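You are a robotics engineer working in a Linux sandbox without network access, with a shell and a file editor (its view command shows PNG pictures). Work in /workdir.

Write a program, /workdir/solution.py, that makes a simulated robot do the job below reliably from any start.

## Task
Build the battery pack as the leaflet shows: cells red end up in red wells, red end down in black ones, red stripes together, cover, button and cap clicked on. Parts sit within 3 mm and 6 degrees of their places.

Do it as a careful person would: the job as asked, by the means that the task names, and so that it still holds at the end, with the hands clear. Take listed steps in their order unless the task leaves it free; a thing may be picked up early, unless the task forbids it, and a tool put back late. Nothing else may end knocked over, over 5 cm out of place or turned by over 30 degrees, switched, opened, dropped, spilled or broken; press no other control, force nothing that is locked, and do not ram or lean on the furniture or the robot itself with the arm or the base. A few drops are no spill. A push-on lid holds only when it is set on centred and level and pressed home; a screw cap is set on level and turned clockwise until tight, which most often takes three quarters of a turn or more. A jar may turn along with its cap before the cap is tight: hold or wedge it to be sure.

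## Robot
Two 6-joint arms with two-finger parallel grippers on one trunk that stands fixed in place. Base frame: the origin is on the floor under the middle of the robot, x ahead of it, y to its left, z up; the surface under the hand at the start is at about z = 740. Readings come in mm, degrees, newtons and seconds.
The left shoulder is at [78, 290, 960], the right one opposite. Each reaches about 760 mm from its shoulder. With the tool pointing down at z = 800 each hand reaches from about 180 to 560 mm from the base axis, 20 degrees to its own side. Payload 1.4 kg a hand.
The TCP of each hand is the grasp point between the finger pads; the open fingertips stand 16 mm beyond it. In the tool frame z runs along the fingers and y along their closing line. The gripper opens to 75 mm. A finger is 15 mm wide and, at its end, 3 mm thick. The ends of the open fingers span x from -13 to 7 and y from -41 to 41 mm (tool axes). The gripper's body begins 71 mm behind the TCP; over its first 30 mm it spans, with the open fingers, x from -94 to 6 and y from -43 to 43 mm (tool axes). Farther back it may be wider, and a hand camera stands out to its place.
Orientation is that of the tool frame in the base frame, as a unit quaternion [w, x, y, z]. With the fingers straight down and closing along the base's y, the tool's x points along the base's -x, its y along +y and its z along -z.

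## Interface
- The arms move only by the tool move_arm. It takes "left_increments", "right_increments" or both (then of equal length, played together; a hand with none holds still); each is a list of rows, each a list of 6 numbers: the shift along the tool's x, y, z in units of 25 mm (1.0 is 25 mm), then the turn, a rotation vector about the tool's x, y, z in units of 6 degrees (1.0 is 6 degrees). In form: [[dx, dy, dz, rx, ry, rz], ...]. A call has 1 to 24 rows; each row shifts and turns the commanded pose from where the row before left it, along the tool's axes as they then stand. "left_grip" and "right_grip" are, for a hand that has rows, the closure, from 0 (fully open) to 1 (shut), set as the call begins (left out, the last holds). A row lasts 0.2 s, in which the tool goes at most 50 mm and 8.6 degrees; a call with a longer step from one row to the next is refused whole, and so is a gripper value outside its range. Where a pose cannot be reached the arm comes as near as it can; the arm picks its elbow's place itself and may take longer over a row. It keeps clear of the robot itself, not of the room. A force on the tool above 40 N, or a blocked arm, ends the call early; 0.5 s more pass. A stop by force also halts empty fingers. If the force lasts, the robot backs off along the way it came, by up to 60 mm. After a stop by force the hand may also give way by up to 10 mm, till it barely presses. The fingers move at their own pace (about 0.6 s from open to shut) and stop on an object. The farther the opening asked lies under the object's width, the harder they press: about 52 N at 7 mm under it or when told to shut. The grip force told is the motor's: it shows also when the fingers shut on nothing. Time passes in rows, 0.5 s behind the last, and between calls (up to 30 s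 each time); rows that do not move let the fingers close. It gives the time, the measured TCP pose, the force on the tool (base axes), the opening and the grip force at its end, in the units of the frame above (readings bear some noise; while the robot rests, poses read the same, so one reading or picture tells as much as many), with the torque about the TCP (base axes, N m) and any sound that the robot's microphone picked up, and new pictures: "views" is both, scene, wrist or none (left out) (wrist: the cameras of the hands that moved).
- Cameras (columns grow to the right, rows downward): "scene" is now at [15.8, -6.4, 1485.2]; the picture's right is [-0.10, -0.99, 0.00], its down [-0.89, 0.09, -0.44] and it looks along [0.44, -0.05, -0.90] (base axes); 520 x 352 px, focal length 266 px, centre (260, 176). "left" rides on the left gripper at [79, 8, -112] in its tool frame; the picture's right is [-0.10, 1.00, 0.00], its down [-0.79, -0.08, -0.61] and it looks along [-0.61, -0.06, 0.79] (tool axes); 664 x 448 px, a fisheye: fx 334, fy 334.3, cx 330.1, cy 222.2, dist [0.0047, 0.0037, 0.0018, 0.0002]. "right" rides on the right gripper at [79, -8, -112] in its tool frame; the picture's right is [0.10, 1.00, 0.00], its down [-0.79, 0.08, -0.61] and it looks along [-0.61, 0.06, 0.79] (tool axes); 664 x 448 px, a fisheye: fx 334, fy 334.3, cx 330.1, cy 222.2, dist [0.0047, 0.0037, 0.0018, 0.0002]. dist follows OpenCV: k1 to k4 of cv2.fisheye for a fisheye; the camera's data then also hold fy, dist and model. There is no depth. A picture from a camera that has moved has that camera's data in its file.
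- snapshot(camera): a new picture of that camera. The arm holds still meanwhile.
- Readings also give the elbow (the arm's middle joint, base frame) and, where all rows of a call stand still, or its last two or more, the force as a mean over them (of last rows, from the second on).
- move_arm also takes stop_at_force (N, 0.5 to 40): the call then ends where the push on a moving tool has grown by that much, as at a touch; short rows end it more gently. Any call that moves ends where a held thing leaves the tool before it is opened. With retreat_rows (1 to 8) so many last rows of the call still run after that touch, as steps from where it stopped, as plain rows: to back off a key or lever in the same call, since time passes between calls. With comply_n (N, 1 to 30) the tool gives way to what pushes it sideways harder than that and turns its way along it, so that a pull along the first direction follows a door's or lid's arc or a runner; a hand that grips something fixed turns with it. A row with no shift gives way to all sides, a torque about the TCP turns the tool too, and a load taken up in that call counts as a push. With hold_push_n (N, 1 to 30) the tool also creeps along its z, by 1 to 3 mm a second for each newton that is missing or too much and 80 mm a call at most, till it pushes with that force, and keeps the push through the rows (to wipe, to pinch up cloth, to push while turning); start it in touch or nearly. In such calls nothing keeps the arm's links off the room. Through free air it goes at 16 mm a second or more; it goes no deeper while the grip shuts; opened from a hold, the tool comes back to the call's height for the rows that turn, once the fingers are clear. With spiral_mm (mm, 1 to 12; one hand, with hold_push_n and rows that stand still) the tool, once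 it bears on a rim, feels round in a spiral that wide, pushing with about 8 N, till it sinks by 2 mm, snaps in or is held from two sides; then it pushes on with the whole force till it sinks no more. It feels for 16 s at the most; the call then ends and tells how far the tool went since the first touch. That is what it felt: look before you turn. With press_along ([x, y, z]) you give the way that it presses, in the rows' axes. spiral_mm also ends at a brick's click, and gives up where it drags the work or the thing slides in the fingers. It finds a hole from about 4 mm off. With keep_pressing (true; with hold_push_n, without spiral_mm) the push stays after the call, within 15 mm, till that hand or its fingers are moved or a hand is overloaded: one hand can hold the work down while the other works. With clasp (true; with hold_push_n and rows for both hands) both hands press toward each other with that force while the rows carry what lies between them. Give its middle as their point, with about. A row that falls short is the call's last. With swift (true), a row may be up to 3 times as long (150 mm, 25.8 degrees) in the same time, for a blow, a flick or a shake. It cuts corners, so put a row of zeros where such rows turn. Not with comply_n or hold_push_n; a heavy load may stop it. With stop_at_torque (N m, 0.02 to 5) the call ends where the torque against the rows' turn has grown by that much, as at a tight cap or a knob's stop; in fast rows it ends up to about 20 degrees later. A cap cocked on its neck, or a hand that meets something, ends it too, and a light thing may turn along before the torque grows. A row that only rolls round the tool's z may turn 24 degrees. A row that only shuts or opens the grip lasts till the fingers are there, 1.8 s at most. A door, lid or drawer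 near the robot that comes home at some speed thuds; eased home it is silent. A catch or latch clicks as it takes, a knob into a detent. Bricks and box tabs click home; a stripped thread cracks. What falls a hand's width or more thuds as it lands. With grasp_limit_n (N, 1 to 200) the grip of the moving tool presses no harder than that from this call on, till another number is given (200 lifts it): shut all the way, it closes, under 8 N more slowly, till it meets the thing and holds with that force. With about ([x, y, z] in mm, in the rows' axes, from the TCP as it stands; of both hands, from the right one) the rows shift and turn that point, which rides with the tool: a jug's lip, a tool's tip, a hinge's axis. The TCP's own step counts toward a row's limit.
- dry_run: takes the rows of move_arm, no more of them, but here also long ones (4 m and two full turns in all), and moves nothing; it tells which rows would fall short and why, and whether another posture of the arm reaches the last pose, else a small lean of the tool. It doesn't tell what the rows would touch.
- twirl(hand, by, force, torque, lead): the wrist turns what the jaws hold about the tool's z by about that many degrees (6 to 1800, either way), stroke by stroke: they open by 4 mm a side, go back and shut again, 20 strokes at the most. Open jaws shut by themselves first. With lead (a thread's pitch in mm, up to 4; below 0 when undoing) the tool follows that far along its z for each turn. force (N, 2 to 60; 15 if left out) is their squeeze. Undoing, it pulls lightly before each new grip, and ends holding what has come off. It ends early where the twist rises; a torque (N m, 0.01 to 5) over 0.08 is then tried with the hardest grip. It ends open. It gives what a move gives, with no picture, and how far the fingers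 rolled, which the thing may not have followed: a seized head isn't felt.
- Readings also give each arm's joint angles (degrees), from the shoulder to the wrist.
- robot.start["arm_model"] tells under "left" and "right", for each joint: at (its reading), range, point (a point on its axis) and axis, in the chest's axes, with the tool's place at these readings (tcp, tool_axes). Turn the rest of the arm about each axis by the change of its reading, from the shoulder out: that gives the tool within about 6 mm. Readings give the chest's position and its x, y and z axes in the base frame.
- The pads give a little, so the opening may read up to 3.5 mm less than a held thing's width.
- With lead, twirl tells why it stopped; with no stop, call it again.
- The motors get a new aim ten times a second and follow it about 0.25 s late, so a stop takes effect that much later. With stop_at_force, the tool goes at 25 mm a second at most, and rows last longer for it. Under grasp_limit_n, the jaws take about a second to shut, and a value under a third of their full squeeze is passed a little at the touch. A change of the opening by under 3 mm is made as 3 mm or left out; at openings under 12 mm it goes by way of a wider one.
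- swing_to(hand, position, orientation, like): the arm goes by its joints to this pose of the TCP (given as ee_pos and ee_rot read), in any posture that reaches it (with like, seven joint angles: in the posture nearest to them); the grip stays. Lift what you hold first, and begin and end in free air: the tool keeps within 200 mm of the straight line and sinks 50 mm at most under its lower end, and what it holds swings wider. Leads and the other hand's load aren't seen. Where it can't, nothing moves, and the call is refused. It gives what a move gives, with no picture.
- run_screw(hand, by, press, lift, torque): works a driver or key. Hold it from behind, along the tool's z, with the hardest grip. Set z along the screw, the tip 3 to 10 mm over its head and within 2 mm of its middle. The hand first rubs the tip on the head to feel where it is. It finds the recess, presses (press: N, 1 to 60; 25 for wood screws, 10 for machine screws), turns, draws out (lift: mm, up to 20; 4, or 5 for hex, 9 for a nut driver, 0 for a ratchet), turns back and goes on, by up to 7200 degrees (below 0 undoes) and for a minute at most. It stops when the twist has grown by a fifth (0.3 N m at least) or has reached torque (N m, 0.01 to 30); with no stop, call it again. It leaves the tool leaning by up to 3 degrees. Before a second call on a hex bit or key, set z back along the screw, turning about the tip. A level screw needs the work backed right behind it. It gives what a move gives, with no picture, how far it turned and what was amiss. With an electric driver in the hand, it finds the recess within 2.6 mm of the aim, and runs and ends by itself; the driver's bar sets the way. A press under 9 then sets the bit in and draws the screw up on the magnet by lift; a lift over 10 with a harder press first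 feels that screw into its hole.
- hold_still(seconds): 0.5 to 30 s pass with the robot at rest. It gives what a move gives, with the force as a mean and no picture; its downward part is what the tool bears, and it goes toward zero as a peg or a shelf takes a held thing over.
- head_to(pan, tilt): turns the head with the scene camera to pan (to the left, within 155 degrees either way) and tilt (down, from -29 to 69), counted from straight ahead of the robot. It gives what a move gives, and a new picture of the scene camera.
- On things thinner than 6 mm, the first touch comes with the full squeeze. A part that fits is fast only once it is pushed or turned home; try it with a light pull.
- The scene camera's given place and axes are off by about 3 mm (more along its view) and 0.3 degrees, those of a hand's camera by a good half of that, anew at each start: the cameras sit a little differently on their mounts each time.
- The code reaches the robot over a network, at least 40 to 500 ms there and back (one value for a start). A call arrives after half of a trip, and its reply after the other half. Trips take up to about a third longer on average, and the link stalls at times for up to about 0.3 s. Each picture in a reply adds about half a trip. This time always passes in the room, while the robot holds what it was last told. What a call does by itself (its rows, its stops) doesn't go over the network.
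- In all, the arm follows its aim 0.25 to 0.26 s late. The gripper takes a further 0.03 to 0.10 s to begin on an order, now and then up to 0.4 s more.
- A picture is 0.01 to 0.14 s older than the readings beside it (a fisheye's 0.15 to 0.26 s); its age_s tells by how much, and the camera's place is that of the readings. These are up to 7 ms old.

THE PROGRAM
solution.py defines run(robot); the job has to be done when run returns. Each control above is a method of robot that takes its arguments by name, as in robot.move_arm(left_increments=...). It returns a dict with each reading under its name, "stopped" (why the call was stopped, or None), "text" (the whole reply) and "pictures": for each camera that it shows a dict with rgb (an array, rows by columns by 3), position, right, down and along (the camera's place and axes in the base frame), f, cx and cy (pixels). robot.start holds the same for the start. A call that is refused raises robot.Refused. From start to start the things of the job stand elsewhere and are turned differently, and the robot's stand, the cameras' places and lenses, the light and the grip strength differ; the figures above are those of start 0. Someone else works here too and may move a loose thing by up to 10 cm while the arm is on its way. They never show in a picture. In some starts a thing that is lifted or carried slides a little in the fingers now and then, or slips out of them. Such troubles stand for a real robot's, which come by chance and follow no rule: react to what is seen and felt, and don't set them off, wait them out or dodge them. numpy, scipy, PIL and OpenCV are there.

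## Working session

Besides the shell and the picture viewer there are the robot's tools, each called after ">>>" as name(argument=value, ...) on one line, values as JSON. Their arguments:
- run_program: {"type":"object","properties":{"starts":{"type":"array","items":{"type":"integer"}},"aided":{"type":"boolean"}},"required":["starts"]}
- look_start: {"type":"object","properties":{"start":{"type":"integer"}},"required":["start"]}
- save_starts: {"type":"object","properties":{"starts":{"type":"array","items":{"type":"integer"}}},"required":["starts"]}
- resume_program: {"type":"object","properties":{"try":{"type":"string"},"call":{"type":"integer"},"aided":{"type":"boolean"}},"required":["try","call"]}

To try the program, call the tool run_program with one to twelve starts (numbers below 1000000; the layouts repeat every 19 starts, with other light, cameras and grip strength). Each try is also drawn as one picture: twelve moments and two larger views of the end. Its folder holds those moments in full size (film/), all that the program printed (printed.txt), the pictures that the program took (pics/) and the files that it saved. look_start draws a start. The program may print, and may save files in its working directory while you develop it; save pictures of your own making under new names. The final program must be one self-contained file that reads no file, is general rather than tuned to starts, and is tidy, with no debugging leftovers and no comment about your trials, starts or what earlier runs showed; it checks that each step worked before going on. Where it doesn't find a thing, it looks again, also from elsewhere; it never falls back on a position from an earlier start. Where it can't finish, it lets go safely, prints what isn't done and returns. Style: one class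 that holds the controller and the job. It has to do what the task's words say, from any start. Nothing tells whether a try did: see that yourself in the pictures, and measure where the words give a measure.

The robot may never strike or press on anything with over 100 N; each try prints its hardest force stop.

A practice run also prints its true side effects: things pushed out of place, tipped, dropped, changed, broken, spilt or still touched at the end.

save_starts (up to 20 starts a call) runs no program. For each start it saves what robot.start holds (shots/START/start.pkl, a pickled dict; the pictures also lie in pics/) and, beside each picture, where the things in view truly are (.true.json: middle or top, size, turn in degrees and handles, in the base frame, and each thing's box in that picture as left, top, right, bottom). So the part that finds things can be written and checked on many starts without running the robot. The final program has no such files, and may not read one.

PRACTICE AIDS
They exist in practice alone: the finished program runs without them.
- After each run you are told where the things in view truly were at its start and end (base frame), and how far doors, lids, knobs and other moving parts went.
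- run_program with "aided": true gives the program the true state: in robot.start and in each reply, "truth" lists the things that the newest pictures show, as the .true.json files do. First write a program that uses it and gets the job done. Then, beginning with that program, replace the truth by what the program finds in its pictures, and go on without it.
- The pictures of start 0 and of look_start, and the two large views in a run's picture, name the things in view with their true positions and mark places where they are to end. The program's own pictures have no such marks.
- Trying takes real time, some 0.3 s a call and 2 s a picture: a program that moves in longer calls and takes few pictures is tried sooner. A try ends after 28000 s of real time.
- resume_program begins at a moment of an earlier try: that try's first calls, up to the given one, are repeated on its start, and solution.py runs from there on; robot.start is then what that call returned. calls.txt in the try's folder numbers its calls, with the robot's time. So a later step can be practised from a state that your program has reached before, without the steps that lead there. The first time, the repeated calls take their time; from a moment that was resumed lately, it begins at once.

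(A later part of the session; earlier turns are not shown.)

```bash
cd /workdir && cat src/h_plan.py src/g_paths.py
```

```text
# ---------------------------------------------------------------- ways to hold the parts

TIP = FINGER_SECTIONS[0][0]
FRONT_CORNER = shift(-FINGER_SECTIONS[0][1], 0, -TIP)  # the tool, seen from the fingertips' corner on the camera's side
LEANS = range(-45, 46, 15)
BACK_OFF = 50  # the fingers come and go in a straight line from this far back
THIN, SKEWS = 3, np.array([0, 16, -16, 32, -32])  # the jaws may meet a thin wall askew: it turns as they shut


def grip(T, width, cost, gap):
    """A grasp; held is the tool's pose in the part. A part that rests with `up` on top is met at another pose, and rocks."""
    return Record(held=T, met=T, rocked=T, up=np.zeros(3), width=width, opening=min(width + gap, 75), cost=cost)


def pinches(site, width, bite, leans=LEANS, cost=0.0, gap=14):
    """Grasps that close along the site's y and come down its z, or lean; the tips end `bite` below the site."""
    grasps = []
    for lean in leans:
        beyond = (bite - 6 * abs(np.sin(np.radians(lean)))) / np.cos(np.radians(lean)) if abs(lean) < 40 else bite - 2.5
        grasps += [grip(site @ turn("y", lean) @ POINTING_DOWN @ turn("z", flip) @ shift(z=beyond - TIP),
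                        width, cost + (lean / 30) ** 2, gap) for flip in (0, 180)]
    return grasps


def all_round(middle, long, width, high, bite, cost=1.0):
    """Grasps across the width of a box, at its sides and its corners."""
    grasps = []
    for quarter, (a, b) in enumerate([(long, high), (high, long)] * 2):
        x, z, side = max(a / 2 - bite, 0), max(b / 2 - bite, 0), middle @ turn("y", 90 * quarter)
        grasps += pinches(side @ shift(z=z), width, bite, (-30, 0, 30), cost)
        grasps += pinches(side @ shift(x, 0, z) @ turn("y", 45), width, bite / 1.4, (-10, 0, 10), cost + 1)
    return grasps


def all_ways(middle, size, bite):
    """Grasps of a box across each of its widths that the jaws can span."""
    axes = ((turn("z", 90), (1, 0, 2)), (np.eye(4), (0, 1, 2)), (turn("x", 90), (0, 2, 1)))
    return [grasp for frame, order in axes if size[order[1]] < 62
            for grasp in all_round(middle @ frame, *np.take(size, order), bite)]


def rocking_pinches(rim, width, bite, leans, heel, cost):
    """Pinches of a level wall at its rim by a hand that slants down to it. As the jaws shut, the part rocks up on its heel."""
    grasps = []
    for slant in (15, 30):
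        span = (width + bite * np.sin(np.radians(slant))) / np.cos(np.radians(slant))
        for grasp in pinches(rim @ shift(z=-bite / 2), width, bite / 2, leans, cost + slant / 30, span - width + 11):
            local, grasp.up = inv(rim) @ grasp.held @ shift(3.5), rim[:3, 1]
            grasp.met = rim @ shift(y=-width / 2) @ turn("x", -slant) @ shift(y=span / 2) @ local
            grasp.held = rim @ local @ shift(z=0.1 * slant)
            grasp.rocked = rim @ pose(heel) @ turn("x", -slant) @ inv(rim @ pose(heel)) @ grasp.held
            grasps += [grasp] * int(local[2, 0] < 0.01)
    return grasps


def lying_cover_grasps():
    """On its side the cover is too wide for the jaws. They take a wall at the open end, or what lies beside the window."""
    grasps = []
    for side in (np.eye(4), turn("z", 180)):
        ends = [(x, 2, 26, 1, *spot) for x in (59, -59) for spot in ((20, -14, 11.7), (30, -5, 15), (45, 5, 18))]
        ends += [(-42.75 * side[0, 0], 34.5, 16, -1, *spot) for spot in ((25, -7, 75.5), (35, -5, 70.5), (45, 0, 68))]
        for x, width, gap, inward, lean, y, z in ends:
            corner = side @ shift(x, y, z) @ turn("x", 90 - inward * lean) @ turn("z", 90 * inward)
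            grasps.append(grip(corner @ FRONT_CORNER, width, 1.5, gap))
        grasps += rocking_pinches(side @ shift(-11 * side[0, 0], 21.5, 81), 14, 8, (-30, -15, 0, 15, 30), (0, -50, -81), 1)
        grasps += rocking_pinches(side @ shift(0, 27.5, 0) @ turn("y", 180), 2, 14, (-40, -20, 0, 20, 40), (0, -56, -81), 2)
    return grasps


def well_pinches():
    """Grasps of the cradle with one finger outside an end and one in a middle well, as deep as it fits."""
    return [grip(shift(31.3, y, 24.6 - depth) @ turn("z", side) @ shift(-ahead) @ turn("y", -lean) @ POINTING_DOWN @ FRONT_CORNER,
                 49.7, cost, 11)
            for y in (-PITCH / 2, PITCH / 2) for side in (-90, 90)
            for lean, depth, ahead, cost in ((-6, 3, 8.1, 30), (0, 4.2, 7.9, 25), (10, 6, 6.6, 5), (20, 6.6, 5, 4), (30, 6.6, 3.4, 5))]


def describe(part, name, symmetry, grasps, usual=(), odd=(), lookalikes=()):
    """Adds what the finder and the planner know of a part. Its rests are upright, the usual others, and odd ones."""
    part.name, part.grasps, part.turns = name, grasps, turn("z", np.arange(symmetry) * 360 / symmetry)
    part.rests, part.odd_rests, part.lookalikes = [np.eye(4), *usual], list(odd), [np.eye(4), *lookalikes]
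    part.skews = SKEWS[:1 + 4 * any(grasp.width < THIN for grasp in grasps)]


FLIPPED, SIDES, ENDS = turn("x", 180), turn("x", np.array([90, -90])), turn("y", np.array([90, -90]))
describe(CRADLE, "cradle", 2, [g for x in (0, -21.5, 21.5) for g in pinches(shift(x, 0, 19.5), 48, 5, cost=abs(x) / 40)]
         + well_pinches() + all_ways(shift(z=12.3), (112, 48, 24.6), 6), odd=(FLIPPED, SIDES[0], ENDS[0]))
describe(CELL, "cell", 24, [g for end in (shift(z=59.5), shift(z=5.5) @ FLIPPED) for g in pinches(end, 18, 5.5, range(0, 31, 15))]
         + [g for end in (shift(z=57), shift(z=8) @ FLIPPED) for g in pinches(end, 18, 4.5, (45, 55))]
         + pinches(shift(z=32.5) @ ENDS[0], 18, 4.5, (-30, -15, 0, 15, 30), 1)
         + pinches(shift(z=32.5) @ SIDES[0], 65, 4.5, (0,), 3), usual=(FLIPPED, SIDES[0]))
describe(CARRIER, "contact carrier", 1, [g for x in (0, 22) for g in pinches(shift(x, 0, 6.5), 47.6, 4, cost=x / 40)]
         + [g for x, y in PINS for s in (1, -1) for a in range(0, 180, 30)
            for g in pinches(shift(x, s * y, 20.5) @ turn("z", a), 5.2, 5, (-30, 0, 30), 5)]
         + all_round(shift(z=5.3), 112, 47.6, 10.7, 4.5), odd=(FLIPPED, *SIDES, *ENDS))
for bar, bar_name in ((NARROW_BAR, "narrow bus bar"), (WIDE_BAR, "wide bus bar")):
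    describe(bar, bar_name, 2, pinches(shift(z=8), 1.2, 4.5), lookalikes=[turn("z", 90)] * (bar is WIDE_BAR))
describe(CIRCUIT, "circuit board", 1, [g for a in (0, 90) for g in pinches(shift(-11, 0, 11.5) @ turn("z", a), 25.3, 5.5)],
         odd=(FLIPPED,))
describe(COVER, "cover", 1, [g for x in (0, -25, 25) for g in pinches(shift(x, 0, 68), 57, 10, cost=abs(x) / 40, gap=18)]
         + all_round(shift(z=40.5), 120, 57, 81, 13) + lying_cover_grasps(), usual=SIDES, odd=(FLIPPED, *ENDS),
         lookalikes=[shift(z=81) @ FLIPPED])
describe(BUTTON, "button", 2, pinches(shift(z=11.5), 23.9, 4) + pinches(shift(z=11.5) @ turn("z", 90), 16.1, 4)
         + all_ways(shift(z=7.7), (16.1, 23.9, 15.5), 4), odd=(SIDES[0], ENDS[0]))
describe(CAP, "cap", 4, pinches(shift(z=9), 34, 3.7) + all_ways(shift(z=6.3), (34, 34, 12.7), 4), odd=(SIDES[0],))


def seat(part, base, x=0.0, y=0.0, z=0.0, rise=15.0, drop=0.0, aside=0.0, press=None, flipped=False):
    """A part's place in the pack and what it sits on.

    The seat's mouth lies `rise` above that place, and the part is let go `drop` above it. It comes down to the
    mouth `aside` along the pack, clear of the posts. A part that clicks on is pressed at the point `press`.
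    """
    return Record(part=part, base=base, place=shift(x, y, z + 65 * flipped) @ turn("x", 180 * flipped), rise=rise, drop=drop,
                  aside=aside, press=press)


TRAY_SEAT = seat(TRAY, None)
SEATS = [seat(CRADLE, TRAY, z=2.9, rise=11.3),
         *(seat(CELL, CRADLE, x, y, 4.8, rise=22.7, drop=13, flipped=not red) for x, y, red in WELLS),
         seat(CARRIER, CRADLE, z=61.6, rise=8.2),
         *(seat(bar, CARRIER, x, z=72.3, rise=2.6, aside=aside)
           for bar, (x, _), aside in zip((NARROW_BAR, WIDE_BAR, WIDE_BAR), POCKETS, (-4, 4, -4))),
         seat(CIRCUIT, CARRIER, z=86.3, rise=4),
         seat(COVER, TRAY, z=15.2, rise=76, press=(14, 0, 81)),
         seat(BUTTON, COVER, 42.4, z=97.2, rise=5, press=(0, 0, 15.5)),
         seat(CAP, COVER, -11, z=96.7, rise=10, press=(0, 0, 12.7))]


# ---------------------------------------------------------------- choosing hands, grasps and stops

STOP_COST = 7.0
SNUG = 8.0  # how far the jaws open beyond a part where room is scarce
LIFT, HOVER = 25.0, 14.0  # how far a part is lifted from its rest, and held over the mouth of its seat


def free_spots(bench, things, radius, count=12):
    """Well spread places on the board with most room round them."""
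    half = np.divide(BOARD_SIZE, 2) - 0.75 * radius - 8
    grid = np.stack(np.meshgrid(np.arange(-half[0], half[0], 12), np.arange(-half[1], half[1], 12)), -1).reshape(-1, 2)
    points = apply(bench, np.c_[grid + BOARD_MIDDLE, np.zeros(len(grid))])
    others = [t for t in things if t.model not in FLOORS]
    room = distance_to(points + 10 * UP, others, radius + 60) - radius
    room -= np.maximum(0, abs(points[:, 1]) - 250) / 4 + abs(points[:, 0] - 370) / 30
    spots = []
    while len(spots) < count and room.max() > -0.3 * radius - 5:
        spots.append(points[room.argmax()])
        room[length(points - spots[-1]) < 60] = -np.inf
    return spots


def resting_places(shape, spots):
    """The ways to set a part down at some spots, with how unwelcome each is."""
    places, costs = [], []
    for k, rest in enumerate(shape.rests + shape.odd_rests):
        corners = apply(rest, shape.corners)
        low, size = corners.min(0), np.ptp(corners, axis=0)
        upright = abs(rest[2, 2]) > 0.9
        for yaw in range(0, 360 // len(shape.turns) if upright else 360, 20):
            places += [pose(spot) @ turn("z", yaw) @ pose(-low - size * (0.5, 0.5, 0)) @ rest for spot in spots]
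            costs += [0.5 * size[2] / size[:2].min() + 2 * (k >= len(shape.rests)) + 6 * (shape is CELL and not upright)] * len(spots)
    return np.reshape(places, (-1, 4, 4)), np.array(costs)


def posture_cost(hand, calibration, tools, opening, rise):
    """How awkward it is to come to tool poses in a straight line, and to rise from them; infinite out of reach."""
    stages = np.stack([tools, tools @ shift(z=-BACK_OFF), pose(np.multiply.outer(rise, UP)) @ tools])
    q = joints_for(hand, inv(shoulder_error(hand, calibration)) @ stages) - calibration[6:12]
    left, room = range_left(q).min(0), np.full(len(tools), -np.inf)
    fine = left > 3
    room[fine] = body_room(hand, readings_for(hand, calibration, stages[:, fine]), np.broadcast_to(opening, len(tools))[fine]).min(0)
    stretched = 12 * np.exp((27 - q[..., 2].min(0)) / 5)
    cost = 3 * np.exp(-left / 5) + stretched + ((q[0, :, 4] - 90) / 45) ** 2 + (q[0, :, 5] / 110) ** 2
    return np.where(room > -8, cost + 8 * np.exp(-room.clip(-8) / 7), np.inf)


def crowding_cost(tools, opening, things, least):
    """How near the open hand comes to things on its straight way to tool poses; infinite where it would touch."""
    floor = [t for t in things if t.model in FLOORS]
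    stages, cloud = tools[:, None] @ shift(z=-np.array([0, 15, BACK_OFF])), hand_cloud(opening)
    room = clearance(stages, cloud, [t for t in things if t.model not in (*FLOORS, TRUNK)], 14).min(1)
    floor_room = clearance(tools, cloud, floor, 14)
    blind = clearance(tools, SIGHT_LINE, [t for t in things if t.model is TRUNK], 14) < 0
    cost = 8 * np.exp(-(room - least) / 3) + 2 * np.exp(-floor_room / 2) + 4 * blind
    return np.where((room > least) & (floor_room > 0), cost, np.inf)


def barred_cost(hand, tools, barred):
    """Tool poses near those that have failed are shunned."""
    return 6.0 * sum(1.0 * (length(twist_between(tools, tool) / [15, 15, 15, 12, 12, 12]) < 1)
                     for name, tool in barred if name == hand and len(tools)) ** 2


def askew(tools, skew):
    """Tool poses turned about the upright line through the fingertips."""
    tips = tools @ shift(z=TIP - 3)
    return moved(tips, np.multiply.outer(skew, np.eye(6)[5])) @ shift(z=3 - TIP)


def stages(grasp, rest, skew=0):
    """The tool's poses at a resting part, with the jaws open and with them shut."""
    rocks = rest[2, :3] @ grasp.up > 0.7
    return askew(rest @ np.array([grasp.met, grasp.rocked] if rocks else [grasp.held] * 2), skew)


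def plan_moves(part, goal, things, bench, calibrations, barred, lift=LIFT, cramped=False):
    """The cheapest chain of moves that brings a loose part to its seat, or None.

    Each move names a hand, a grasp and the part's pose as it is taken and as it is let go; between two moves the
    part rests on the board. Costs for each place (0 the start, 1 the seat, then the stops), way round, hand and
    grasp are spread by value iteration, and the room at a place is only checked once a chain uses it. barred lists
    tool poses that have failed. A cramped part is taken with as little room as the fingers have at a seat.
    """
    shape, grasps = part.model, part.model.grasps
    held, met, up, own, openings = (np.array([getattr(g, name) for g in grasps])
                                    for name in ("held", "met", "up", "cost", "opening"))
    thin = np.array([g.width < THIN and g.met is g.held for g in grasps])
    turns, skews = np.tile(shape.turns, (len(shape.skews), 1, 1)), shape.skews.repeat(len(shape.turns))
    stops, stop_costs = resting_places(shape, free_spots(bench, things, np.hypot(*shape.high[:2])))
    start = part.pose @ turn("z", (shape is CELL) * heading(part.pose[2]))
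    places = np.vstack([[start, goal.pose], stops])
    rises = np.r_[lift, goal.rise + HOVER, np.full(len(stops), LIFT)]
    costs = np.full((len(places), len(turns), 2, len(grasps)), np.inf)
    outline = np.array([[apply(T, hand_cloud(g.opening)[OUTLINE, :3]) for g, T in zip(grasps, some)] for some in (held, met)])
    checked = np.zeros((len(places), len(grasps)), bool)

    def tools_at(place, way, grasp):
        rests = places[place] @ turns[way]
        rocks = (rests[:, 2, :3] * up[grasp]).sum(-1) > 0.7
        return askew(rests @ np.where(rocks[:, None, None], met[grasp], held[grasp]), skews[way])

    def weigh(some):
        ups = (places[some, None] @ turns)[..., 2, :]
        lowest = (np.einsum("ptc,kgnc->kptgn", ups[..., :3], outline) - hand_cloud(0)[OUTLINE, 3]).min(-1).max(0) + ups[..., 3:]
        place, way, grasp = np.nonzero((lowest > bench[2, 3] - BOARD_HEIGHT * (some < 2)[:, None, None])
                                       & ((skews == 0)[:, None] | (some == 0)[:, None, None] & thin))
        tools = tools_at(some[place], way, grasp)
        for h, hand in enumerate(HANDS):
            cost = posture_cost(hand, calibrations[hand], tools, openings[grasp], rises[some[place]])
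            cost += own[grasp] / 2 + abs(skews[way]) / 8 + barred_cost(hand, tools, barred)
            costs[some[place], way, h, grasp] = cost

    def leeway(place, grasp):
        snug = place == 1 or place == 0 and cramped and grasp.met is grasp.held
        return (grasp.width + SNUG, -1.5) if snug else (grasp.opening, 1.5)

    def check(place, grasp):
        ways, checked[place, grasp] = np.flatnonzero(np.isfinite(costs[place, :, :, grasp]).any(1)), True
        if len(ways):
            tools = tools_at(place, ways, grasp)
            opening, least = leeway(place, grasps[grasp])
            poses = tools @ inv(held[grasp]) if place == 0 else places[place]
            room = clearance(poses, part_cloud(shape, np.eye(4)), [t for t in things if t.model not in FLOORS])
            touches = room < (10 if place > 1 else np.where(skews[ways] == 0, -np.inf, 3))
            costs[place, ways, :, grasp] += np.where(touches, np.inf, crowding_cost(tools, opening, things, least))[:, None]

    def cheapest():
        best, to_go, chains = costs.min(1), np.r_[np.inf, 0, np.full(len(stops), np.inf)], []
        for _ in range(4):
            holding = best + to_go[:, None, None]
            taking = (best + holding.min(0)).reshape(len(places), -1)
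            chains.append((holding.argmin(0), taking.argmin(1), taking[0].min()))
            to_go = np.r_[np.inf, np.inf, taking[2:].min(1) + STOP_COST + stop_costs]
        count = int(np.argmin([total for _, _, total in chains]))
        place, chain = 0, []
        for target, choice, _ in chains[count::-1]:
            h, grasp = divmod(choice[place], len(grasps))
            chain.append((place, target[h, grasp], h, grasp))
            place = target[h, grasp]
        return chain, chains[count][2]

    weigh(np.arange(2))
    with_stops = False
    while True:
        chain, total = cheapest()
        fresh = {(place, grasp) for *ends, _, grasp in chain for place in ends if not checked[place, grasp]}
        if np.isfinite(total) and fresh:
            for entry in fresh:
                check(*entry)
        elif total > STOP_COST + 3 and len(stops) and not with_stops:
            with_stops = True
            for some in np.array_split(np.arange(2, len(places)), 1 + costs.size // 30000):
                weigh(some)
        else:
            break
    moves = []
    for first, last, h, grasp in chain if np.isfinite(total) else ():
        taken, left = costs[[first, last], :, h, grasp].argmin(1)
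        moves.append(Record(hand=HANDS[h], grasp=grasps[grasp], seats=last == 1, cost=total, skew=skews[taken],
                            opening=leeway(first, grasps[grasp])[0], lift=rises[first],
                            taken=places[first] @ turns[taken], left=places[last] @ turns[left]))
    return moves or None


def plan_touch(points, ahead, things, calibrations, barred):
    """The hand, its tool's pose and the cost of bringing the shut fingertips down on a point, and on to any further ones."""
    yaw, lean, slant = (a.ravel() for a in np.meshgrid(np.arange(0, 360, 30), (0, 15, 30, 45), (0, -20, 20)))
    turned = turn("z", yaw) @ turn("x", slant) @ turn("y", -lean) @ POINTING_DOWN @ shift(ahead) @ FRONT_CORNER
    costs = np.tile(((lean - 15) / 20) ** 2 + (slant / 15) ** 2, (2, 1))
    for tools in pose(points)[:, None] @ turned:
        costs += crowding_cost(tools, 0, things, 1.5)
        costs += [posture_cost(hand, calibrations[hand], tools, 0, np.full(len(tools), LIFT)) + barred_cost(hand, tools, barred)
                  for hand in HANDS]
    h, k = np.unravel_index(costs.argmin(), costs.shape)
    return Record(hand=HANDS[h], tool=pose(points[0]) @ turned[k], cost=costs[h, k])


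def plan_drag(cradle, goal, things, bench, calibrations, barred):
    """The cheapest way to draw the cradle by a well to a place on the board from where it can be taken, or None."""
    if level_at(bench, apply(cradle.pose, CRADLE.corners)).max() < bench[2, 3]:
        return None
    wells, options = apply(cradle.pose, [(x, y, CRADLE.high[2] - 5) for x, y, _ in WELLS]), []
    cloud, others = part_cloud(CRADLE, np.eye(4)), [t for t in things if t.model not in FLOORS]
    for ahead in apply(turn("z", np.arange(0, 360, 30)), (1, 0, 0)):
        from_middle = wells - wells.mean(0)
        well = (from_middle @ ahead - 2 * abs(from_middle @ np.cross(UP, ahead))).argmax()
        for far in (25, 35, 45, 60):
            place = shift(*(cradle.pose[:2, 3] + far * ahead[:2]), bench[2, 3]) @ turn("z", heading(cradle.pose[:3, 0]))
            on_board = level_at(bench, apply(place, np.c_[disc(30, sides=8), np.zeros(8)])).min() == bench[2, 3]
            if on_board and clearance(line_between(cradle.pose, place, 12), cloud, others).min() > 4:
                end = apply(place @ inv(cradle.pose), wells[well])
                touch = plan_touch(np.array([wells[well], end]), 5, things, calibrations, barred)
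                moves = plan_moves(thing(CRADLE, place), goal, things, bench, calibrations, barred)
                if moves and np.isfinite(touch.cost):
                    options.append(Record(hand=touch.hand, tool=touch.tool, way=end - wells[well],
                                          cost=STOP_COST + moves[0].cost + touch.cost / 2 + far / 20))
    return min(options, key=lambda option: option.cost, default=None)


# ---------------------------------------------------------------- room to move

def finger_cloud():
    """Balls (x, y, z, radius) that cover the finger at +y when the jaws are shut."""
    sections, balls = np.array(FINGER_SECTIONS), []
    for z in (16, 12, 8, 3, -3, -11, -20, -30, -40, -50, -62):
        front, back, thick = (np.interp(-z, -sections[:, 0], sections[:, k]) for k in (1, 2, 3))
        back = min(back, 2 - 0.98 * (16 - z))
        gap = 4 + (16 - z) / 10
        balls += [(x, y, z, (16 - z) / 30) for x in np.linspace(back, front, int((front - back) / gap) + 2)
                  for y in np.linspace(0, thick, int(thick / 12) + 2)]
    return np.array(balls)


FINGER_CLOUD = finger_cloud()
PALM_CLOUD = np.array([(x, y, z, 12) for x in np.linspace(-85, -2, 7) for y in np.linspace(-45, 45, 7) for z in (-73, -92)]
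                      + [(x, 0, -140, 18) for x in range(0, 81, 16)]
                      + [(86, y, -121, 32) for y in (-8, 8)]
                      + [(-44, 0, -125, 42), (-44, 0, -170, 48), (-44, 0, -230, 70)], float)
SIGHT_LINE = np.linspace((79, 0, -140, 0), (0, 0, 15, 0), 30)  # from the camera, as it draws near, to the fingertips
BODY_BALLS = ((88, 6, 0, -125, 26), (6, 4, 1, 10, 15), (-10, -2, 1, -20, 34), (-2, 16, 1, -55, 26),
              (-87, 19, 1, -58, 22), (-51, 10, 1, -51, 31))  # x, y, whether it moves with the jaws, z, radius


def hand_cloud(opening):
    one = FINGER_CLOUD + (0, opening / 2, 0, 0)
    return np.vstack([one, one * (1, -1, 1, 1), PALM_CLOUD])


OUTLINE = ConvexHull(hand_cloud(40)[:, :3] + np.outer(hand_cloud(40)[:, 3], (0, 0, 1))).vertices


def part_cloud(shape, T):
    """Points on a part's edges, for a part that lies at T in the tool frame."""
    points = shape.points[~shape.hollow]
    points = points[np.unique(np.round(points / 7), axis=0, return_index=True)[1]]
    return np.c_[apply(T, points), np.zeros(len(points))]


def distance_to(points, things, most):
    """How far points are from the nearest of the things, up to a limit; hollows count as filled."""
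    gap, low, high = np.full(len(points), float(most)), points.min(0), points.max(0)
    for t in things:
        middle = apply(t.pose, t.model.middle)
        if length(middle - middle.clip(low, high)) > t.model.radius + most:
            continue
        local = apply(inv(t.pose), points)
        near = np.flatnonzero(((local > t.model.low - most) & (local < t.model.high + most)).all(1))
        for solid in t.model.solids if len(near) else ():
            if not solid.painted:
                gap[near] = np.minimum(gap[near], (local[near] @ solid.normals.T - solid.offsets).max(1))
    return gap


def clearance(tools, cloud, things, most=40):
    """The room that is left round a cloud of balls, for each of the tool poses."""
    points, gap = apply(tools, cloud[:, :3]), np.empty(np.shape(tools)[:-2] + (len(cloud),))
    for group in (cloud[:, 3] <= 12, cloud[:, 3] > 12):
        if group.any():
            some = points[..., group, :]
            gap[..., group] = distance_to(some.reshape(-1, 3), things, most + cloud[group, 3].max()).reshape(some.shape[:-1])
    return np.minimum((gap - cloud[:, 3]).min(-1), most)


def body_room(hand, q, opening):
    """How far the hand is from where the robot would stop it short of its shelf or of the arm's foot."""
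    tool, room = tool_at(hand, q), np.inf
    for x, y, with_jaws, z, radius in BODY_BALLS:
        for side in (-1, 1):
            ball = tool[..., :3, 3] + tool[..., :3, :3] @ (x, 0, z) + side * np.asarray(y + with_jaws * opening / 2)[..., None] * tool[..., :3, 1]
            shelf = length(np.maximum(abs(ball) - (150, 421, 853), 0))
            foot = length(ball[..., :2] - (59, 300 * SIDE[hand])) - 50
            room = np.minimum(room, np.minimum(shelf, foot) - radius)
    return room


def travelled(tools):
    """The way covered along tool poses; a turn counts as the way of the hand's far corners."""
    twist = twist_between(tools[:-1], tools[1:])
    return np.r_[0, np.cumsum(np.maximum(length(twist[:, :3]), 5.0 * length(twist[:, 3:])) + 1e-6)]


def resampled(values, at, places):
    return np.stack([np.interp(places, at, column) for column in values.T], -1)


def raised(hand, calibration, q, height):
    """Joint angles along a lift by this height, drawn in toward the shoulder where the reach ends."""
    T, way = true_tool(hand, calibration, q), [q]
    inward = unit((np.multiply(SHOULDER, (1, SIDE[hand], 1)) - T[:3, 3]) * (1, 1, 0))
    for up in np.linspace(0, height, int(np.ceil(height / 15)) + 1)[1:]:
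        options = readings_for(hand, calibration, pose(up * UP + np.outer(np.arange(0, 160, 4), inward)) @ T)
        fine = np.flatnonzero(range_left(options) > min(2, range_left(q)) - 0.01)
        way += [options[fine[0]]] if len(fine) else []
    return way


def swing(hand, first, last, opening):
    """Joint angles from first to last, with the arm reaching out on the way where the hand would meet the robot."""
    bulge = np.outer(np.sqrt(1 - np.linspace(-1, 1, 16) ** 2), (0, 1, -1, 0, 0, 0))
    ways = np.linspace(first, last, 16) + np.multiply.outer((0, 8, 16, 24, 32), bulge)
    room = np.where(range_left(ways[:, 1:-1]) > 0, body_room(hand, ways[:, 1:-1], opening), -np.inf)
    return ways[np.minimum(room - 15, 0).sum(1).argmax()]


def find_path(hand, calibration, start, goal, cloud, opening, things, lowest, margin=20):
    """Joint angles from start to goal, up, over and down again, as low as leaves room; with the room left."""
    def room_at(q):
        return np.minimum(clearance(true_tool(hand, calibration, q), cloud, things), body_room(hand, q, opening) + margin - 8)

    ends = true_tool(hand, calibration, np.array([start, goal]))
    lows, at_ends = apply(ends, cloud[:, :3])[..., 2].min(1), room_at(np.array([start, goal]))
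    lowest = np.clip(lowest, lows.min(), lows.min() + length(ends[1, :2, 3] - ends[0, :2, 3]) / 2)
    best = None
    for level in lowest + np.r_[0, 20:260:25]:
        first, last = (raised(hand, calibration, q, max(0, level - low)) for q, low in zip((start, goal), lows))
        corners = np.array(first[:-1] + list(swing(hand, first[-1], last[-1], opening)) + last[-2::-1])
        way = travelled(true_tool(hand, calibration, corners))
        places = np.linspace(0, way[-1], int(way[-1] / 9) + 3)
        path = resampled(corners, way, places)
        room = room_at(path)
        wanted = np.minimum(margin, np.minimum(at_ends[0] - 1.5 + 0.2 * np.maximum(places - 70, 0),
                                               at_ends[1] - 1.5 + 0.2 * np.maximum(way[-1] - places - 70, 0)))
        found = Record(joints=path, way=places, room=room, lack=(wanted - room).max())
        best = found if best is None or found.lack < best.lack - 1 else best
        if found.lack <= 0:
            break
    return best


def paced(path, fastest=40.0):
    """One set of joint angles for each row: slow at the ends and where room is scarce."""
    step = np.clip(1.2 * path.room, 9, fastest)
    step[[0, -1]] = 7
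    step = np.sqrt((step ** 2 + 22 * abs(path.way[:, None] - path.way)).min(1))
    rows = np.r_[0, np.cumsum(np.diff(path.way) * 2 / (step[1:] + step[:-1]))]
    return resampled(path.joints, rows, np.linspace(0, rows[-1], int(np.ceil(rows[-1])) + 1)[1:])


def viewpoints(hand, mount, point, distance):
    """Tool poses from which the hand's camera sees a point clear of the fingers, with their awkwardness."""
    yaw, lean = (a.ravel() for a in np.meshgrid(np.arange(-100, 101, 20), np.arange(-20, 51, 10)))
    outward = heading(point - np.multiply(SHOULDER, (1, SIDE[hand], 1)))
    seen_at = mount[:3, 3] + distance * np.array([-np.sin(np.radians(16)), 0, np.cos(np.radians(16))])
    tools = pose(point) @ turn("z", outward / 2 + yaw) @ turn("y", -lean) @ POINTING_DOWN @ pose(-seen_at)
    return tools, (yaw / 40) ** 2 + ((lean + 5) / 20) ** 2
```

```bash
cd /workdir && cat src/a_geom.py src/b_solid.py src/c_parts.py src/e_arm.py
```

```text
"""Builds the battery pack of the leaflet with two arms and their hand cameras.

Every part is a small solid model. Pictures are matched to these models by colour and by edges, which gives
the true pose of the hand, of the part to take, of the part in the fingers and of the pack built so far.
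A planner picks the hand, the grasp and any stops on the way for a new grip; after each placing a picture
tells whether the part sits. Lengths are in mm, angles in degrees, poses are 4 x 4 matrices in the base frame.
"""
import cv2
import numpy as np
from scipy.spatial import ConvexHull
from scipy.spatial.transform import Rotation


class Record:
    """A bundle of named values."""

    def __init__(self, **values):
        vars(self).update(values)


# ---------------------------------------------------------------- poses (single, or arrays of them)

UP = np.array([0.0, 0.0, 1.0])


def pose(position=(0, 0, 0), rotation=np.eye(3)):
    T = np.zeros(np.broadcast_shapes(np.shape(position)[:-1], np.shape(rotation)[:-2]) + (4, 4))
    T[..., :3, :3], T[..., :3, 3], T[..., 3, 3] = rotation, position, 1
    return T


def shift(x=0.0, y=0.0, z=0.0):
    return pose(np.stack(np.broadcast_arrays(x, y, z), -1))


def turn(axis, angle):
    i, j = {"x": (1, 2), "y": (2, 0), "z": (0, 1)}[axis]
    T = pose(np.zeros(np.shape(angle) + (3,)))
    T[..., i, i] = T[..., j, j] = np.cos(np.radians(angle))
    T[..., j, i] = np.sin(np.radians(angle))
    T[..., i, j] = -T[..., j, i]
    return T


def inv(T):
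    back = np.swapaxes(T[..., :3, :3], -1, -2)
    return pose(-(back @ T[..., :3, 3:])[..., 0], back)


def apply(T, points):
    points = np.asarray(points, float)
    return points @ np.swapaxes(T[..., :3, :3], -1, -2) + (T[..., None, :3, 3] if points.ndim > 1 else T[..., :3, 3])


def length(v):
    return np.linalg.norm(v, axis=-1)


def unit(v):
    return v / (length(v)[..., None] + 1e-12)


def angle_between(a, b):
    return np.degrees(np.arccos(np.clip((unit(a) * unit(b)).sum(-1), -1, 1)))


def heading(v):
    return np.degrees(np.arctan2(v[..., 1], v[..., 0]))


def moved(T, twist):
    """T shifted by a twist's first three numbers and turned about its own origin by the rest, in base axes."""
    twist = np.asarray(twist, float)
    turned = Rotation.from_rotvec(np.radians(twist[..., 3:])).as_matrix() @ T[..., :3, :3]
    return pose(T[..., :3, 3] + twist[..., :3], turned)


def twist_between(A, B):
    """The twist that takes pose A to pose B."""
    turned = Rotation.from_matrix(B[..., :3, :3] @ np.swapaxes(A[..., :3, :3], -1, -2)).as_rotvec()
    return np.concatenate([B[..., :3, 3] - A[..., :3, 3], np.degrees(turned)], -1)


def line_between(A, B, step, turn_step=6.0):
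    """Poses from just after A to B, evenly spaced."""
    twist = twist_between(A, B)
    count = int(np.ceil(max(length(twist[:3]) / step, length(twist[3:]) / turn_step, 1e-6)))
    return moved(A, np.outer(np.arange(1, count + 1) / count, twist))


def spread(*sigmas, axes=np.eye(4), lever=(0, 0, 0)):
    """The covariance of a twist whose sigmas are given along the axes of a pose, felt at the end of a lever."""
    both = np.kron(np.eye(2), axes[:3, :3])
    both[:3, 3:] = np.radians(np.cross(axes[:3, :3].T, lever).T)
    return both @ np.diag(np.square(np.array(sigmas, float))) @ both.T


# ---------------------------------------------------------------- solid models

SIDE_LIGHT = np.array([0.58, 0.54, 0.45])  # on an upright face, as a share of the light on a level one


def rect(long, wide, radius=0.0, at=(0, 0)):
    """A rectangle's outline, anticlockwise, with rounded corners if a radius is given."""
    angles = np.radians([0, 22.5, 45, 67.5, 90] if radius else [0])
    return np.array([(at[0] + sx * (long / 2 - radius) + radius * np.cos(a + k * np.pi / 2),
                      at[1] + sy * (wide / 2 - radius) + radius * np.sin(a + k * np.pi / 2))
                     for k, (sx, sy) in enumerate([(1, 1), (-1, 1), (-1, -1), (1, -1)]) for a in angles])


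def disc(diameter, at=(0, 0), sides=20):
    angles = np.arange(sides) * 2 * np.pi / sides
    return np.c_[np.cos(angles), np.sin(angles)] * diameter / (1 + np.cos(np.pi / sides)) + at


def loft(low, high, colour, holes=(), shiny=False):
    """The convex solid between two outlines of equally many points, less its convex holes."""
    n, corners = len(low), np.vstack([low, high])
    middle = corners.mean(0)
    low_next, high_next = np.roll(low, -1, 0), np.roll(high, -1, 0)
    normals = np.vstack([np.cross(high_next - low, high - low_next),
                         np.cross(low - middle, low_next - middle).sum(0),
                         np.cross(high - middle, high_next - middle).sum(0)])
    on_face = np.vstack([low, low[0], high[0]])
    normals = unit(normals) * np.sign(((on_face - middle) * normals).sum(1))[:, None]
    side = np.arange(n)
    return Record(normals=normals, offsets=(corners @ normals.T).max(0), corners=corners, middle=middle,
                  radius=np.linalg.norm(corners - middle, axis=1).max(), colour=np.array(colour, float),
                  holes=holes, shiny=shiny, painted=False,
                  starts=np.vstack([low, high, low]), ends=np.vstack([low_next, high_next, high]),
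                  faces=np.c_[np.r_[side, side, side], np.r_[[n] * n, [n + 1] * n, (side - 1) % n]])


def prism(outline, z0, z1, colour, holes=(), shiny=False, frame=np.eye(4)):
    low, high = (apply(frame, np.c_[outline, np.full(len(outline), z)]) for z in (z0, z1))
    return loft(low, high, colour, holes, shiny)


def patch(outline, z, colour, shiny=False, frame=np.eye(4)):
    """A mark painted on a face."""
    mark = prism(outline, z - 0.05, z + 0.05, colour, shiny=shiny, frame=frame)
    top = slice(len(outline), 2 * len(outline))
    mark.starts, mark.ends, mark.faces, mark.painted = mark.starts[top], mark.ends[top], mark.faces[top], True
    return mark


def side_patches(outline, half_width, colour):
    """The same mark on both long sides; the outline is given in x and z."""
    return [patch(outline * [1, s], half_width, colour, frame=turn("x", 90 * s)) for s in (1, -1)]


def model(solids, step=2.0, **facts):
    """A rigid thing made of solids, with points strung along all their edges."""
    columns = []
    for solid in solids:
        for piece in (solid, *solid.holes):
            along = piece.ends - piece.starts
            counts = np.ceil(np.linalg.norm(along, axis=1) / step - 0.377).astype(int)
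            edge = np.repeat(np.arange(len(counts)), counts)
            share = np.concatenate([(np.arange(n) + 0.5) / max(n, 1) for n in counts])
            columns.append((piece.starts[edge] + along[edge] * share[:, None], unit(along)[edge],
                            piece.normals[piece.faces[edge]], np.full(len(edge), piece is not solid)))
    points, tangents, normals, hollow = (np.concatenate(c) for c in zip(*columns))
    corners = np.vstack([s.corners for s in solids])
    low, high = corners.min(0), corners.max(0)
    return Record(solids=solids, points=points, tangents=tangents, normals=normals, hollow=hollow,
                  corners=corners, low=low, high=high, middle=(low + high) / 2,
                  radius=np.linalg.norm(high - low) / 2, **facts)


def near_ray(origin, rays, middle, radius):
    way = middle - origin
    reach = way @ way - radius ** 2
    return np.flatnonzero(rays @ way > np.sqrt(reach)) if reach > 0 else np.arange(len(rays))


def crossing(solid, origin, rays):
    """Where rays enter and leave a convex solid, and by which faces."""
    slope = rays @ solid.normals.T
    slope[slope == 0] = 1e-12
    t = (solid.offsets - solid.normals @ origin) / slope
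    entering, leaving = np.where(slope < 0, t, -np.inf), np.where(slope > 0, t, np.inf)
    face_in, face_out, rows = entering.argmax(1), leaving.argmin(1), np.arange(len(rays))
    return entering[rows, face_in], leaving[rows, face_out], face_in, face_out


def cast(things, origin, rays, favoured=0):
    """What the rays meet first: its distance, index among the things, shaded colour and shine.

    The first so many things are favoured: they show even where they sink a little into the others.
    """
    n = len(rays)
    hit = Record(depth=np.full(n, np.inf), thing=np.full(n, -1), colour=np.full((n, 3), 90.0),
                 shiny=np.zeros(n, bool))
    for index, thing in enumerate(things):
        near = near_ray(origin, rays, apply(thing.pose, thing.model.middle), thing.model.radius)
        if not len(near):
            continue
        start, local = apply(inv(thing.pose), origin), rays[near] @ thing.pose[:3, :3]
        slack = 4.0 * (index >= favoured) * (hit.thing >= 0) * (hit.thing < favoured)
        for solid in thing.model.solids:
            k = near_ray(start, local, solid.middle, solid.radius)
            if not len(k):
                continue
            t, end, face, _ = crossing(solid, start, local[k])
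            keep = (t < end) & (t > 0) & (t < hit.depth[near[k]])
            k, t, end = k[keep], t[keep], end[keep]
            normal, colour = solid.normals[face[keep]], np.tile(solid.colour, (len(k), 1))
            for hole in solid.holes:
                h = near_ray(start, local[k], hole.middle, hole.radius)
                t0, t1, _, face = crossing(hole, start, local[k[h]])
                inside = (t0 <= t[h] + 0.5) & (t[h] < t1) & (t0 < t1)
                h = h[inside]
                t[h], normal[h], colour[h] = t1[inside], -hole.normals[face[inside]], hole.colour
            keep = (t < end) & (t < hit.depth[near[k]] - slack[near[k]])
            k = near[k[keep]]
            sky = np.clip(normal[keep] @ thing.pose[2, :3], -0.3, 1)[:, None]
            hit.depth[k], hit.thing[k], hit.shiny[k] = t[keep], index, solid.shiny
            hit.colour[k] = colour[keep] * (sky + (1 - sky) * SIDE_LIGHT)
    return hit


# ---------------------------------------------------------------- the things on the bench
# A part's frame has its origin in the middle of its foot and x along the pack, with the red end at -x.

BOARD, TABLE, OAK, PAPER = (215, 195, 150), (118, 93, 68), (186, 146, 95), (225, 218, 200)
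SLATE, BLACK, WHITE, WELL, DARK = (80, 85, 92), (57, 57, 56), (232, 228, 208), (122, 108, 104), (20, 20, 20)
RED, GREEN, LACQUER, STRIPE, TEAL = (215, 78, 64), (100, 150, 93), (62, 132, 77), (225, 92, 78), (50, 90, 90)
COPPER, YELLOW, ORANGE, STEEL, LABEL = (155, 88, 44), (215, 175, 45), (238, 128, 50), (175, 175, 175), (200, 175, 115)
TAB = (130, 55, 30)

BOARD_SIZE, BOARD_MIDDLE, BOARD_HEIGHT = (800, 290), (0, -30), 12
RACK_HOLES = [(-240 + 50 * i, -75 + 27 * j) for i in range(-2, 3) for j in (-1, 1)]
PITCH = 21.5
WELLS = [(PITCH * i, PITCH * j / 2, i % 2 == 0) for j in (1, -1) for i in range(2, -3, -1)]  # x, y, whether it is red
PINS = ((-32.2, -21), (52.5, 21))
POCKETS = ((-43, 16.1), (-10.75, 37.5), (32.25, 37.5))  # x of each bus bar, and its length

GROUND = model([prism(rect(1200, 785, at=(60, 162)), -50, -BOARD_HEIGHT, TABLE)], step=1000)
BENCH = model([prism(rect(*BOARD_SIZE, at=BOARD_MIDDLE), -BOARD_HEIGHT, 0, BOARD),
               prism(rect(140.3, 76.1, 10.6), 0, 6.8, OAK, [prism(rect(122, 57.8, 3), 0.2, 6.81, DARK)]),
               prism(rect(236, 88, at=(-240, -75)), 0, 17.8, OAK,
                     [prism(disc(19.8, at, 12), 0.5, 17.81, (100, 75, 45)) for at in RACK_HOLES])], step=5)
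FIXTURES = model([*BENCH.solids[1:], prism(rect(112, 49, at=(165, -115)), 0, 9, OAK)], step=1000)
LEAFLET = model([prism(rect(297, 420, at=(148.5, 0)), -3, 0, PAPER, frame=turn("y", -60))], step=8)
SURROUNDINGS = model([prism(rect(100, 2000, at=(720, 0)), -50, 900, STEEL),  # the walls to the right and behind
                      prism(rect(2000, 100, at=(0, 610)), -50, 900, STEEL),
                      loft(np.c_[disc(216, (542, 138), 10), np.full(10, -12)],  # a heap of cloth
                           np.c_[disc(130, (545, 135), 10), np.full(10, 120)], TEAL)], step=1000)
STAND = model([prism(rect(3000, 3000), -50, -BOARD_HEIGHT - 0.5, STEEL)], step=1000)
FLOORS = (GROUND, BENCH, STAND)
TRUNK = model([prism(rect(400, 860, at=(-40, 0)), 845, 860, BLACK),  # the robot's shelf and the feet of its arms, in the base frame
               *(prism(disc(90, (60, y), 8), 860, 1000, BLACK) for y in (-300, 300))], step=1000)
TRAY = model([prism(rect(119.5, 55.2, 3.8), 0, 14.2, SLATE, [prism(rect(112.1, 47.7, 2), 3.3, 14.21, SLATE)]),
              *side_patches(rect(12.3, 9.4, at=(-49.8, 9.5)), 27.6, RED)])
CRADLE = model([prism(rect(112.3, 48.1, 4), 0, 24.6, WHITE,
                      [prism(disc(18.3, (x, y)), 3, 24.61, WELL) for x, y, _ in WELLS]),
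                *(mark for x, _, red in WELLS[:5]
                  for mark in side_patches(rect(16, 8.5, at=(x, 20.2)), 24.05, RED if red else BLACK))])
CELL = model([prism(disc(18), 0, 58, GREEN), prism(disc(18), 58, 65, RED), patch(disc(7.2, sides=12), 65, STEEL, True),
              patch(disc(14, sides=12), 0, STEEL, True, turn("x", 180))], step=1.3)
CARRIER = model([prism(rect(112, 47.6, 3.3), 0, 10.7, BLACK),
                 prism(rect(107, 42.3), 10.7, 13.3, BLACK,
                       [prism(rect(size + 2.8, 39.3, at=(x, 0)), 10.6, 13.31, BLACK) for x, size in POCKETS]),
                 patch(rect(2, 35.6, at=(-55, 0)), 13.3, RED), *side_patches(rect(12.3, 10.6, at=(-46, 5.4)), 23.8, RED),
                 *(patch(disc(8.5, (x, y), 12), 10.7, STEEL) for x, y, _ in WELLS),
                 *(prism(disc(5.2, (x, s * y), 8), 10.7, 24.7, BLACK) for x, y in PINS for s in (-1, 1)),
                 *(prism(disc(3, at, 6), 24.7, 28.7, BLACK) for at in PINS)])
NARROW_BAR, WIDE_BAR = (model([prism(rect(size, 36.4), 0, 0.6, COPPER, shiny=True),
                               prism(rect(13.7, 1.2), 0.6, 12.6, TAB, shiny=True)], step=1.3) for size in (16.1, 37.5))
CIRCUIT = model([prism(rect(111.8, 48.9), 0, 1.2, LACQUER, [prism(disc(3.8, at, 10), -0.01, 1.21, DARK) for at in PINS], True),
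                 prism(rect(25.3, 25.4, at=(-11, 0)), 1.2, 17.4, BLACK), patch(rect(10.2, 38.3, at=(-48.8, 0)), 1.2, STRIPE),
                 *(patch(rect(20.2, 1.8, at=(-11, y)), 17.4, LABEL) for y in (-9, -3, 3, 9)),
                 *(prism(rect(a, b, at=(x, y)), 1.2, 1.7, BLACK) for a, b, x, y in (
                     (6, 12, -35, 4), (10, 10, 16, 8), (8, 6, 16, -10), (8, 6, 32, -9), (12, 4, 34, 9), (4, 14, 45, 0)))])
COVER = model([prism(rect(120.1, 57, 4), 0, 79, SLATE, [prism(rect(116, 53), -0.01, 79.01, DARK)]),
               prism(rect(120, 56.8), 79, 81, SLATE, [prism(rect(29, 29, at=(-11, 0)), 78.99, 81.01, DARK)]),
               *(prism(rect(77.4, 5.8, at=(-17.1, y)), 81, 85.6, BLACK) for y in (-23, 23)),
               prism(rect(21.6, 30.9, 3, (42.4, 0)), 81, 86, BLACK, [prism(rect(17.1, 24.7, 1, (42.4, 0)), 80.9, 86.01, BLACK)]),
               *side_patches(rect(12.3, 78.2, at=(-50.1, 39.1)), 28.5, RED),
               *side_patches(rect(62, 15.3, at=(8, 41.6)), 28.5, LABEL)])
CAP = model([prism(rect(34, 34, 3.3), 0, 12.7, YELLOW)], step=1.3)
BUTTON = model([prism(rect(16.1, 23.9, 2.2), 0, 15.5, ORANGE)], step=1.0)
RIB_PITCH = 4.0  # three low ribs run along the button's top

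# The hand, in the tool frame. A finger's sections: z, front and back in x, thickness.
FINGER_SECTIONS = ((15.1, 6.2, -5.9, 2.7), (-11.4, 6.1, -25.8, 7.5), (-50.5, 6.2, -48.1, 23.6), (-66, 6.2, -56, 23.6))


def finger(side):
    cuts = [np.array([(front, 0, z), (front, side * thick, z), (back, side * thick, z), (back, 0, z)])
            for z, front, back, thick in FINGER_SECTIONS]
    return model([loft(a, b, BLACK) for a, b in zip(cuts, cuts[1:])], step=1.0)


FINGERS = {side: finger(side) for side in (-1, 1)}
PALM = model([prism(rect(110, 140, at=(-44, 0)), -130, -61, BLACK)], step=100)


def thing(shape, T, **facts):
    return Record(model=shape, pose=T, **facts)


def hand_things(tool, opening):
    return [thing(FINGERS[s], tool @ shift(y=s * opening / 2)) for s in (-1, 1)] + [thing(PALM, tool)]


# ---------------------------------------------------------------- the arms

HANDS = ("left", "right")
SIDE = {"left": 1, "right": -1}
JOINT_RANGE = np.array([[-148, 173], [-88, 118], [24, 175], [-88, 88], [2, 178], [-118, 118]], float)
STIFFNESS = np.array([80.0, 80, 80, 10, 10, 10])  # N m for each radian by which a joint trails its command
FRICTION = np.array([0.17, 0.42, 0.3, 0.3, 0.18, 0.22])  # degrees by which a moving joint trails
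LINK_LOADS = ((1.3, (0, 0, 132)), (1.0, (-30, 0, 122)), (0.45, (0, 0, 37)), (0.35, (0, 0, 25)), (0.7, (9, 0, 76)))
SHOULDER, UPPER_ARM, FOREARM, WRIST, TOOL_OFFSET = (60, 300, 960), 264, (-60, 0, 245), 74, (44, 0, 166)
POINTING_DOWN = turn("y", 180)

# What a calibration holds: a twist of the shoulder, joint offsets, the sag of joints 2 to 5 for each N m,
# and a twist of the tool; with the values and the sigmas that are assumed before anything is measured.
UNCALIBRATED = np.r_[0, 0, -4, 0, -1, 0, np.zeros(6), 0.1, 0.1, 0.5, 0.5, np.zeros(6)]
CALIBRATION_SIGMA = np.r_[10, 5, 5, 0.5, 0.8, 0.1, [1.6] * 6, 0.08, 0.08, 0.4, 0.4, [0.6] * 3, [0.15] * 3]


def joint_frames(hand, q):
    """The frames of the six joints and of the tool."""
    s, q = SIDE[hand], np.moveaxis(np.asarray(q, float), -1, 0)
    links = (pose(np.multiply(SHOULDER, (1, s, 1))) @ turn("z", -s * q[0]), shift(20) @ turn("y", q[1]),
             shift(z=UPPER_ARM) @ turn("y", q[2]), pose(FOREARM) @ turn("y", q[3]),
             shift(z=WRIST) @ turn("x", -s * (q[4] - 90)), turn("z", -s * q[5]), pose(TOOL_OFFSET))
    frames = [links[0]]
    for link in links[1:]:
        frames.append(frames[-1] @ link)
    return frames


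def tool_at(hand, q):
    return joint_frames(hand, q)[-1]


def joints_for(hand, T):
    """The joint angles that put the tool at T; beyond the reach the elbow's angle falls out of its range."""
    s, R = SIDE[hand], T[..., :3, :3]
    w = T[..., :3, 3] - R @ TOOL_OFFSET - np.multiply(SHOULDER, (1, s, 1))
    swivel = heading(w)
    M = turn("z", -swivel)[..., :3, :3] @ R
    pitch = np.arctan2(M[..., 0, 2], M[..., 2, 2]) % (2 * np.pi)
    r, z = length(w[..., :2]) - 20 - WRIST * np.sin(pitch), w[..., 2] - WRIST * np.cos(pitch)
    fore = np.hypot(FOREARM[0], FOREARM[2])
    bend = np.arccos(np.clip((r * r + z * z - UPPER_ARM ** 2 - fore ** 2) / (2 * UPPER_ARM * fore), -1, 1))
    lift = np.arctan2(r, z) - np.arctan2(fore * np.sin(bend), UPPER_ARM + fore * np.cos(bend))
    elbow = bend + np.arctan2(-FOREARM[0], FOREARM[2])
    return np.degrees(np.stack([np.radians(-s * swivel), lift, elbow, pitch - lift - elbow,
                                np.pi / 2 + s * np.arcsin(np.clip(M[..., 1, 2], -1, 1)),
                                -s * np.arctan2(M[..., 1, 0], M[..., 1, 1])], -1))


def range_left(q):
    return np.minimum(q - JOINT_RANGE[:, 0], JOINT_RANGE[:, 1] - q).min(-1)


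def torques(hand, frames, point, force, joints=6):
    """What a force at a point asks of the first so many joints."""
    axes = zip((2, 1, 1, 1, 0, 2), (-SIDE[hand], 1, 1, 1, -SIDE[hand], -SIDE[hand]))
    return np.stack([(j < joints) * sign * (np.cross(point - F[..., :3, 3], force) * F[..., :3, axis]).sum(-1) / 1000
                     for j, (F, (axis, sign)) in enumerate(zip(frames, axes))], -1)


def joint_error(hand, calibration, true_q):
    frames = joint_frames(hand, true_q)
    load = sum(torques(hand, frames, apply(frames[j], centre), -9.81 * mass * UP, j + 1)
               for j, (mass, centre) in enumerate(LINK_LOADS, 1))
    return calibration[6:12] + np.r_[0, calibration[12:16], 0] * load


def shoulder_error(hand, calibration):
    shoulder = pose(np.multiply(SHOULDER, (1, SIDE[hand], 1)))
    return moved(shoulder, calibration[:6]) @ inv(shoulder)


def true_tool(hand, calibration, q):
    """Where the tool truly is when the joints read q."""
    true_q = q + joint_error(hand, calibration, q + joint_error(hand, calibration, q))
    return shoulder_error(hand, calibration) @ tool_at(hand, true_q) @ moved(np.eye(4), calibration[16:])


def readings_for(hand, calibration, T):
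    """What the joints read when the tool truly is at T."""
    true_q = joints_for(hand, inv(shoulder_error(hand, calibration)) @ T @ inv(moved(np.eye(4), calibration[16:])))
    return true_q - joint_error(hand, calibration, true_q)


def calibrate(hand, calibration, sightings, mount):
    """Fits a calibration to the camera poses that pictures gave. Returns it and its covariance."""
    prior = np.diag(CALIBRATION_SIGMA ** -2.0)
    q, seen, weight = (np.array([getattr(s, name) for s in sightings]) for name in ("q", "camera", "weight"))
    for _ in range(2):
        here = true_tool(hand, calibration, q) @ mount
        J, miss = camera_motion(hand, calibration, q, mount), twist_between(here, seen)
        surprise = np.einsum("ni,nij,nj->n", miss, weight, miss)
        weighted = np.swapaxes(J, 1, 2) @ weight / np.maximum(1, surprise / max(20, 3 * np.median(surprise)))[:, None, None]
        cov = np.linalg.inv(prior + (weighted @ J).sum(0))
        calibration = calibration + cov @ (np.einsum("nij,nj->i", weighted, miss) + prior @ (UNCALIBRATED - calibration))
    return calibration, cov


def camera_motion(hand, calibration, q, mount):
    """How the camera's pose changes with each number of the calibration."""
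    here = true_tool(hand, calibration, q) @ mount
    return np.stack([twist_between(here, true_tool(hand, calibration + 0.01 * e, q) @ mount) / 0.01
                     for e in np.eye(len(calibration))], -1)
```

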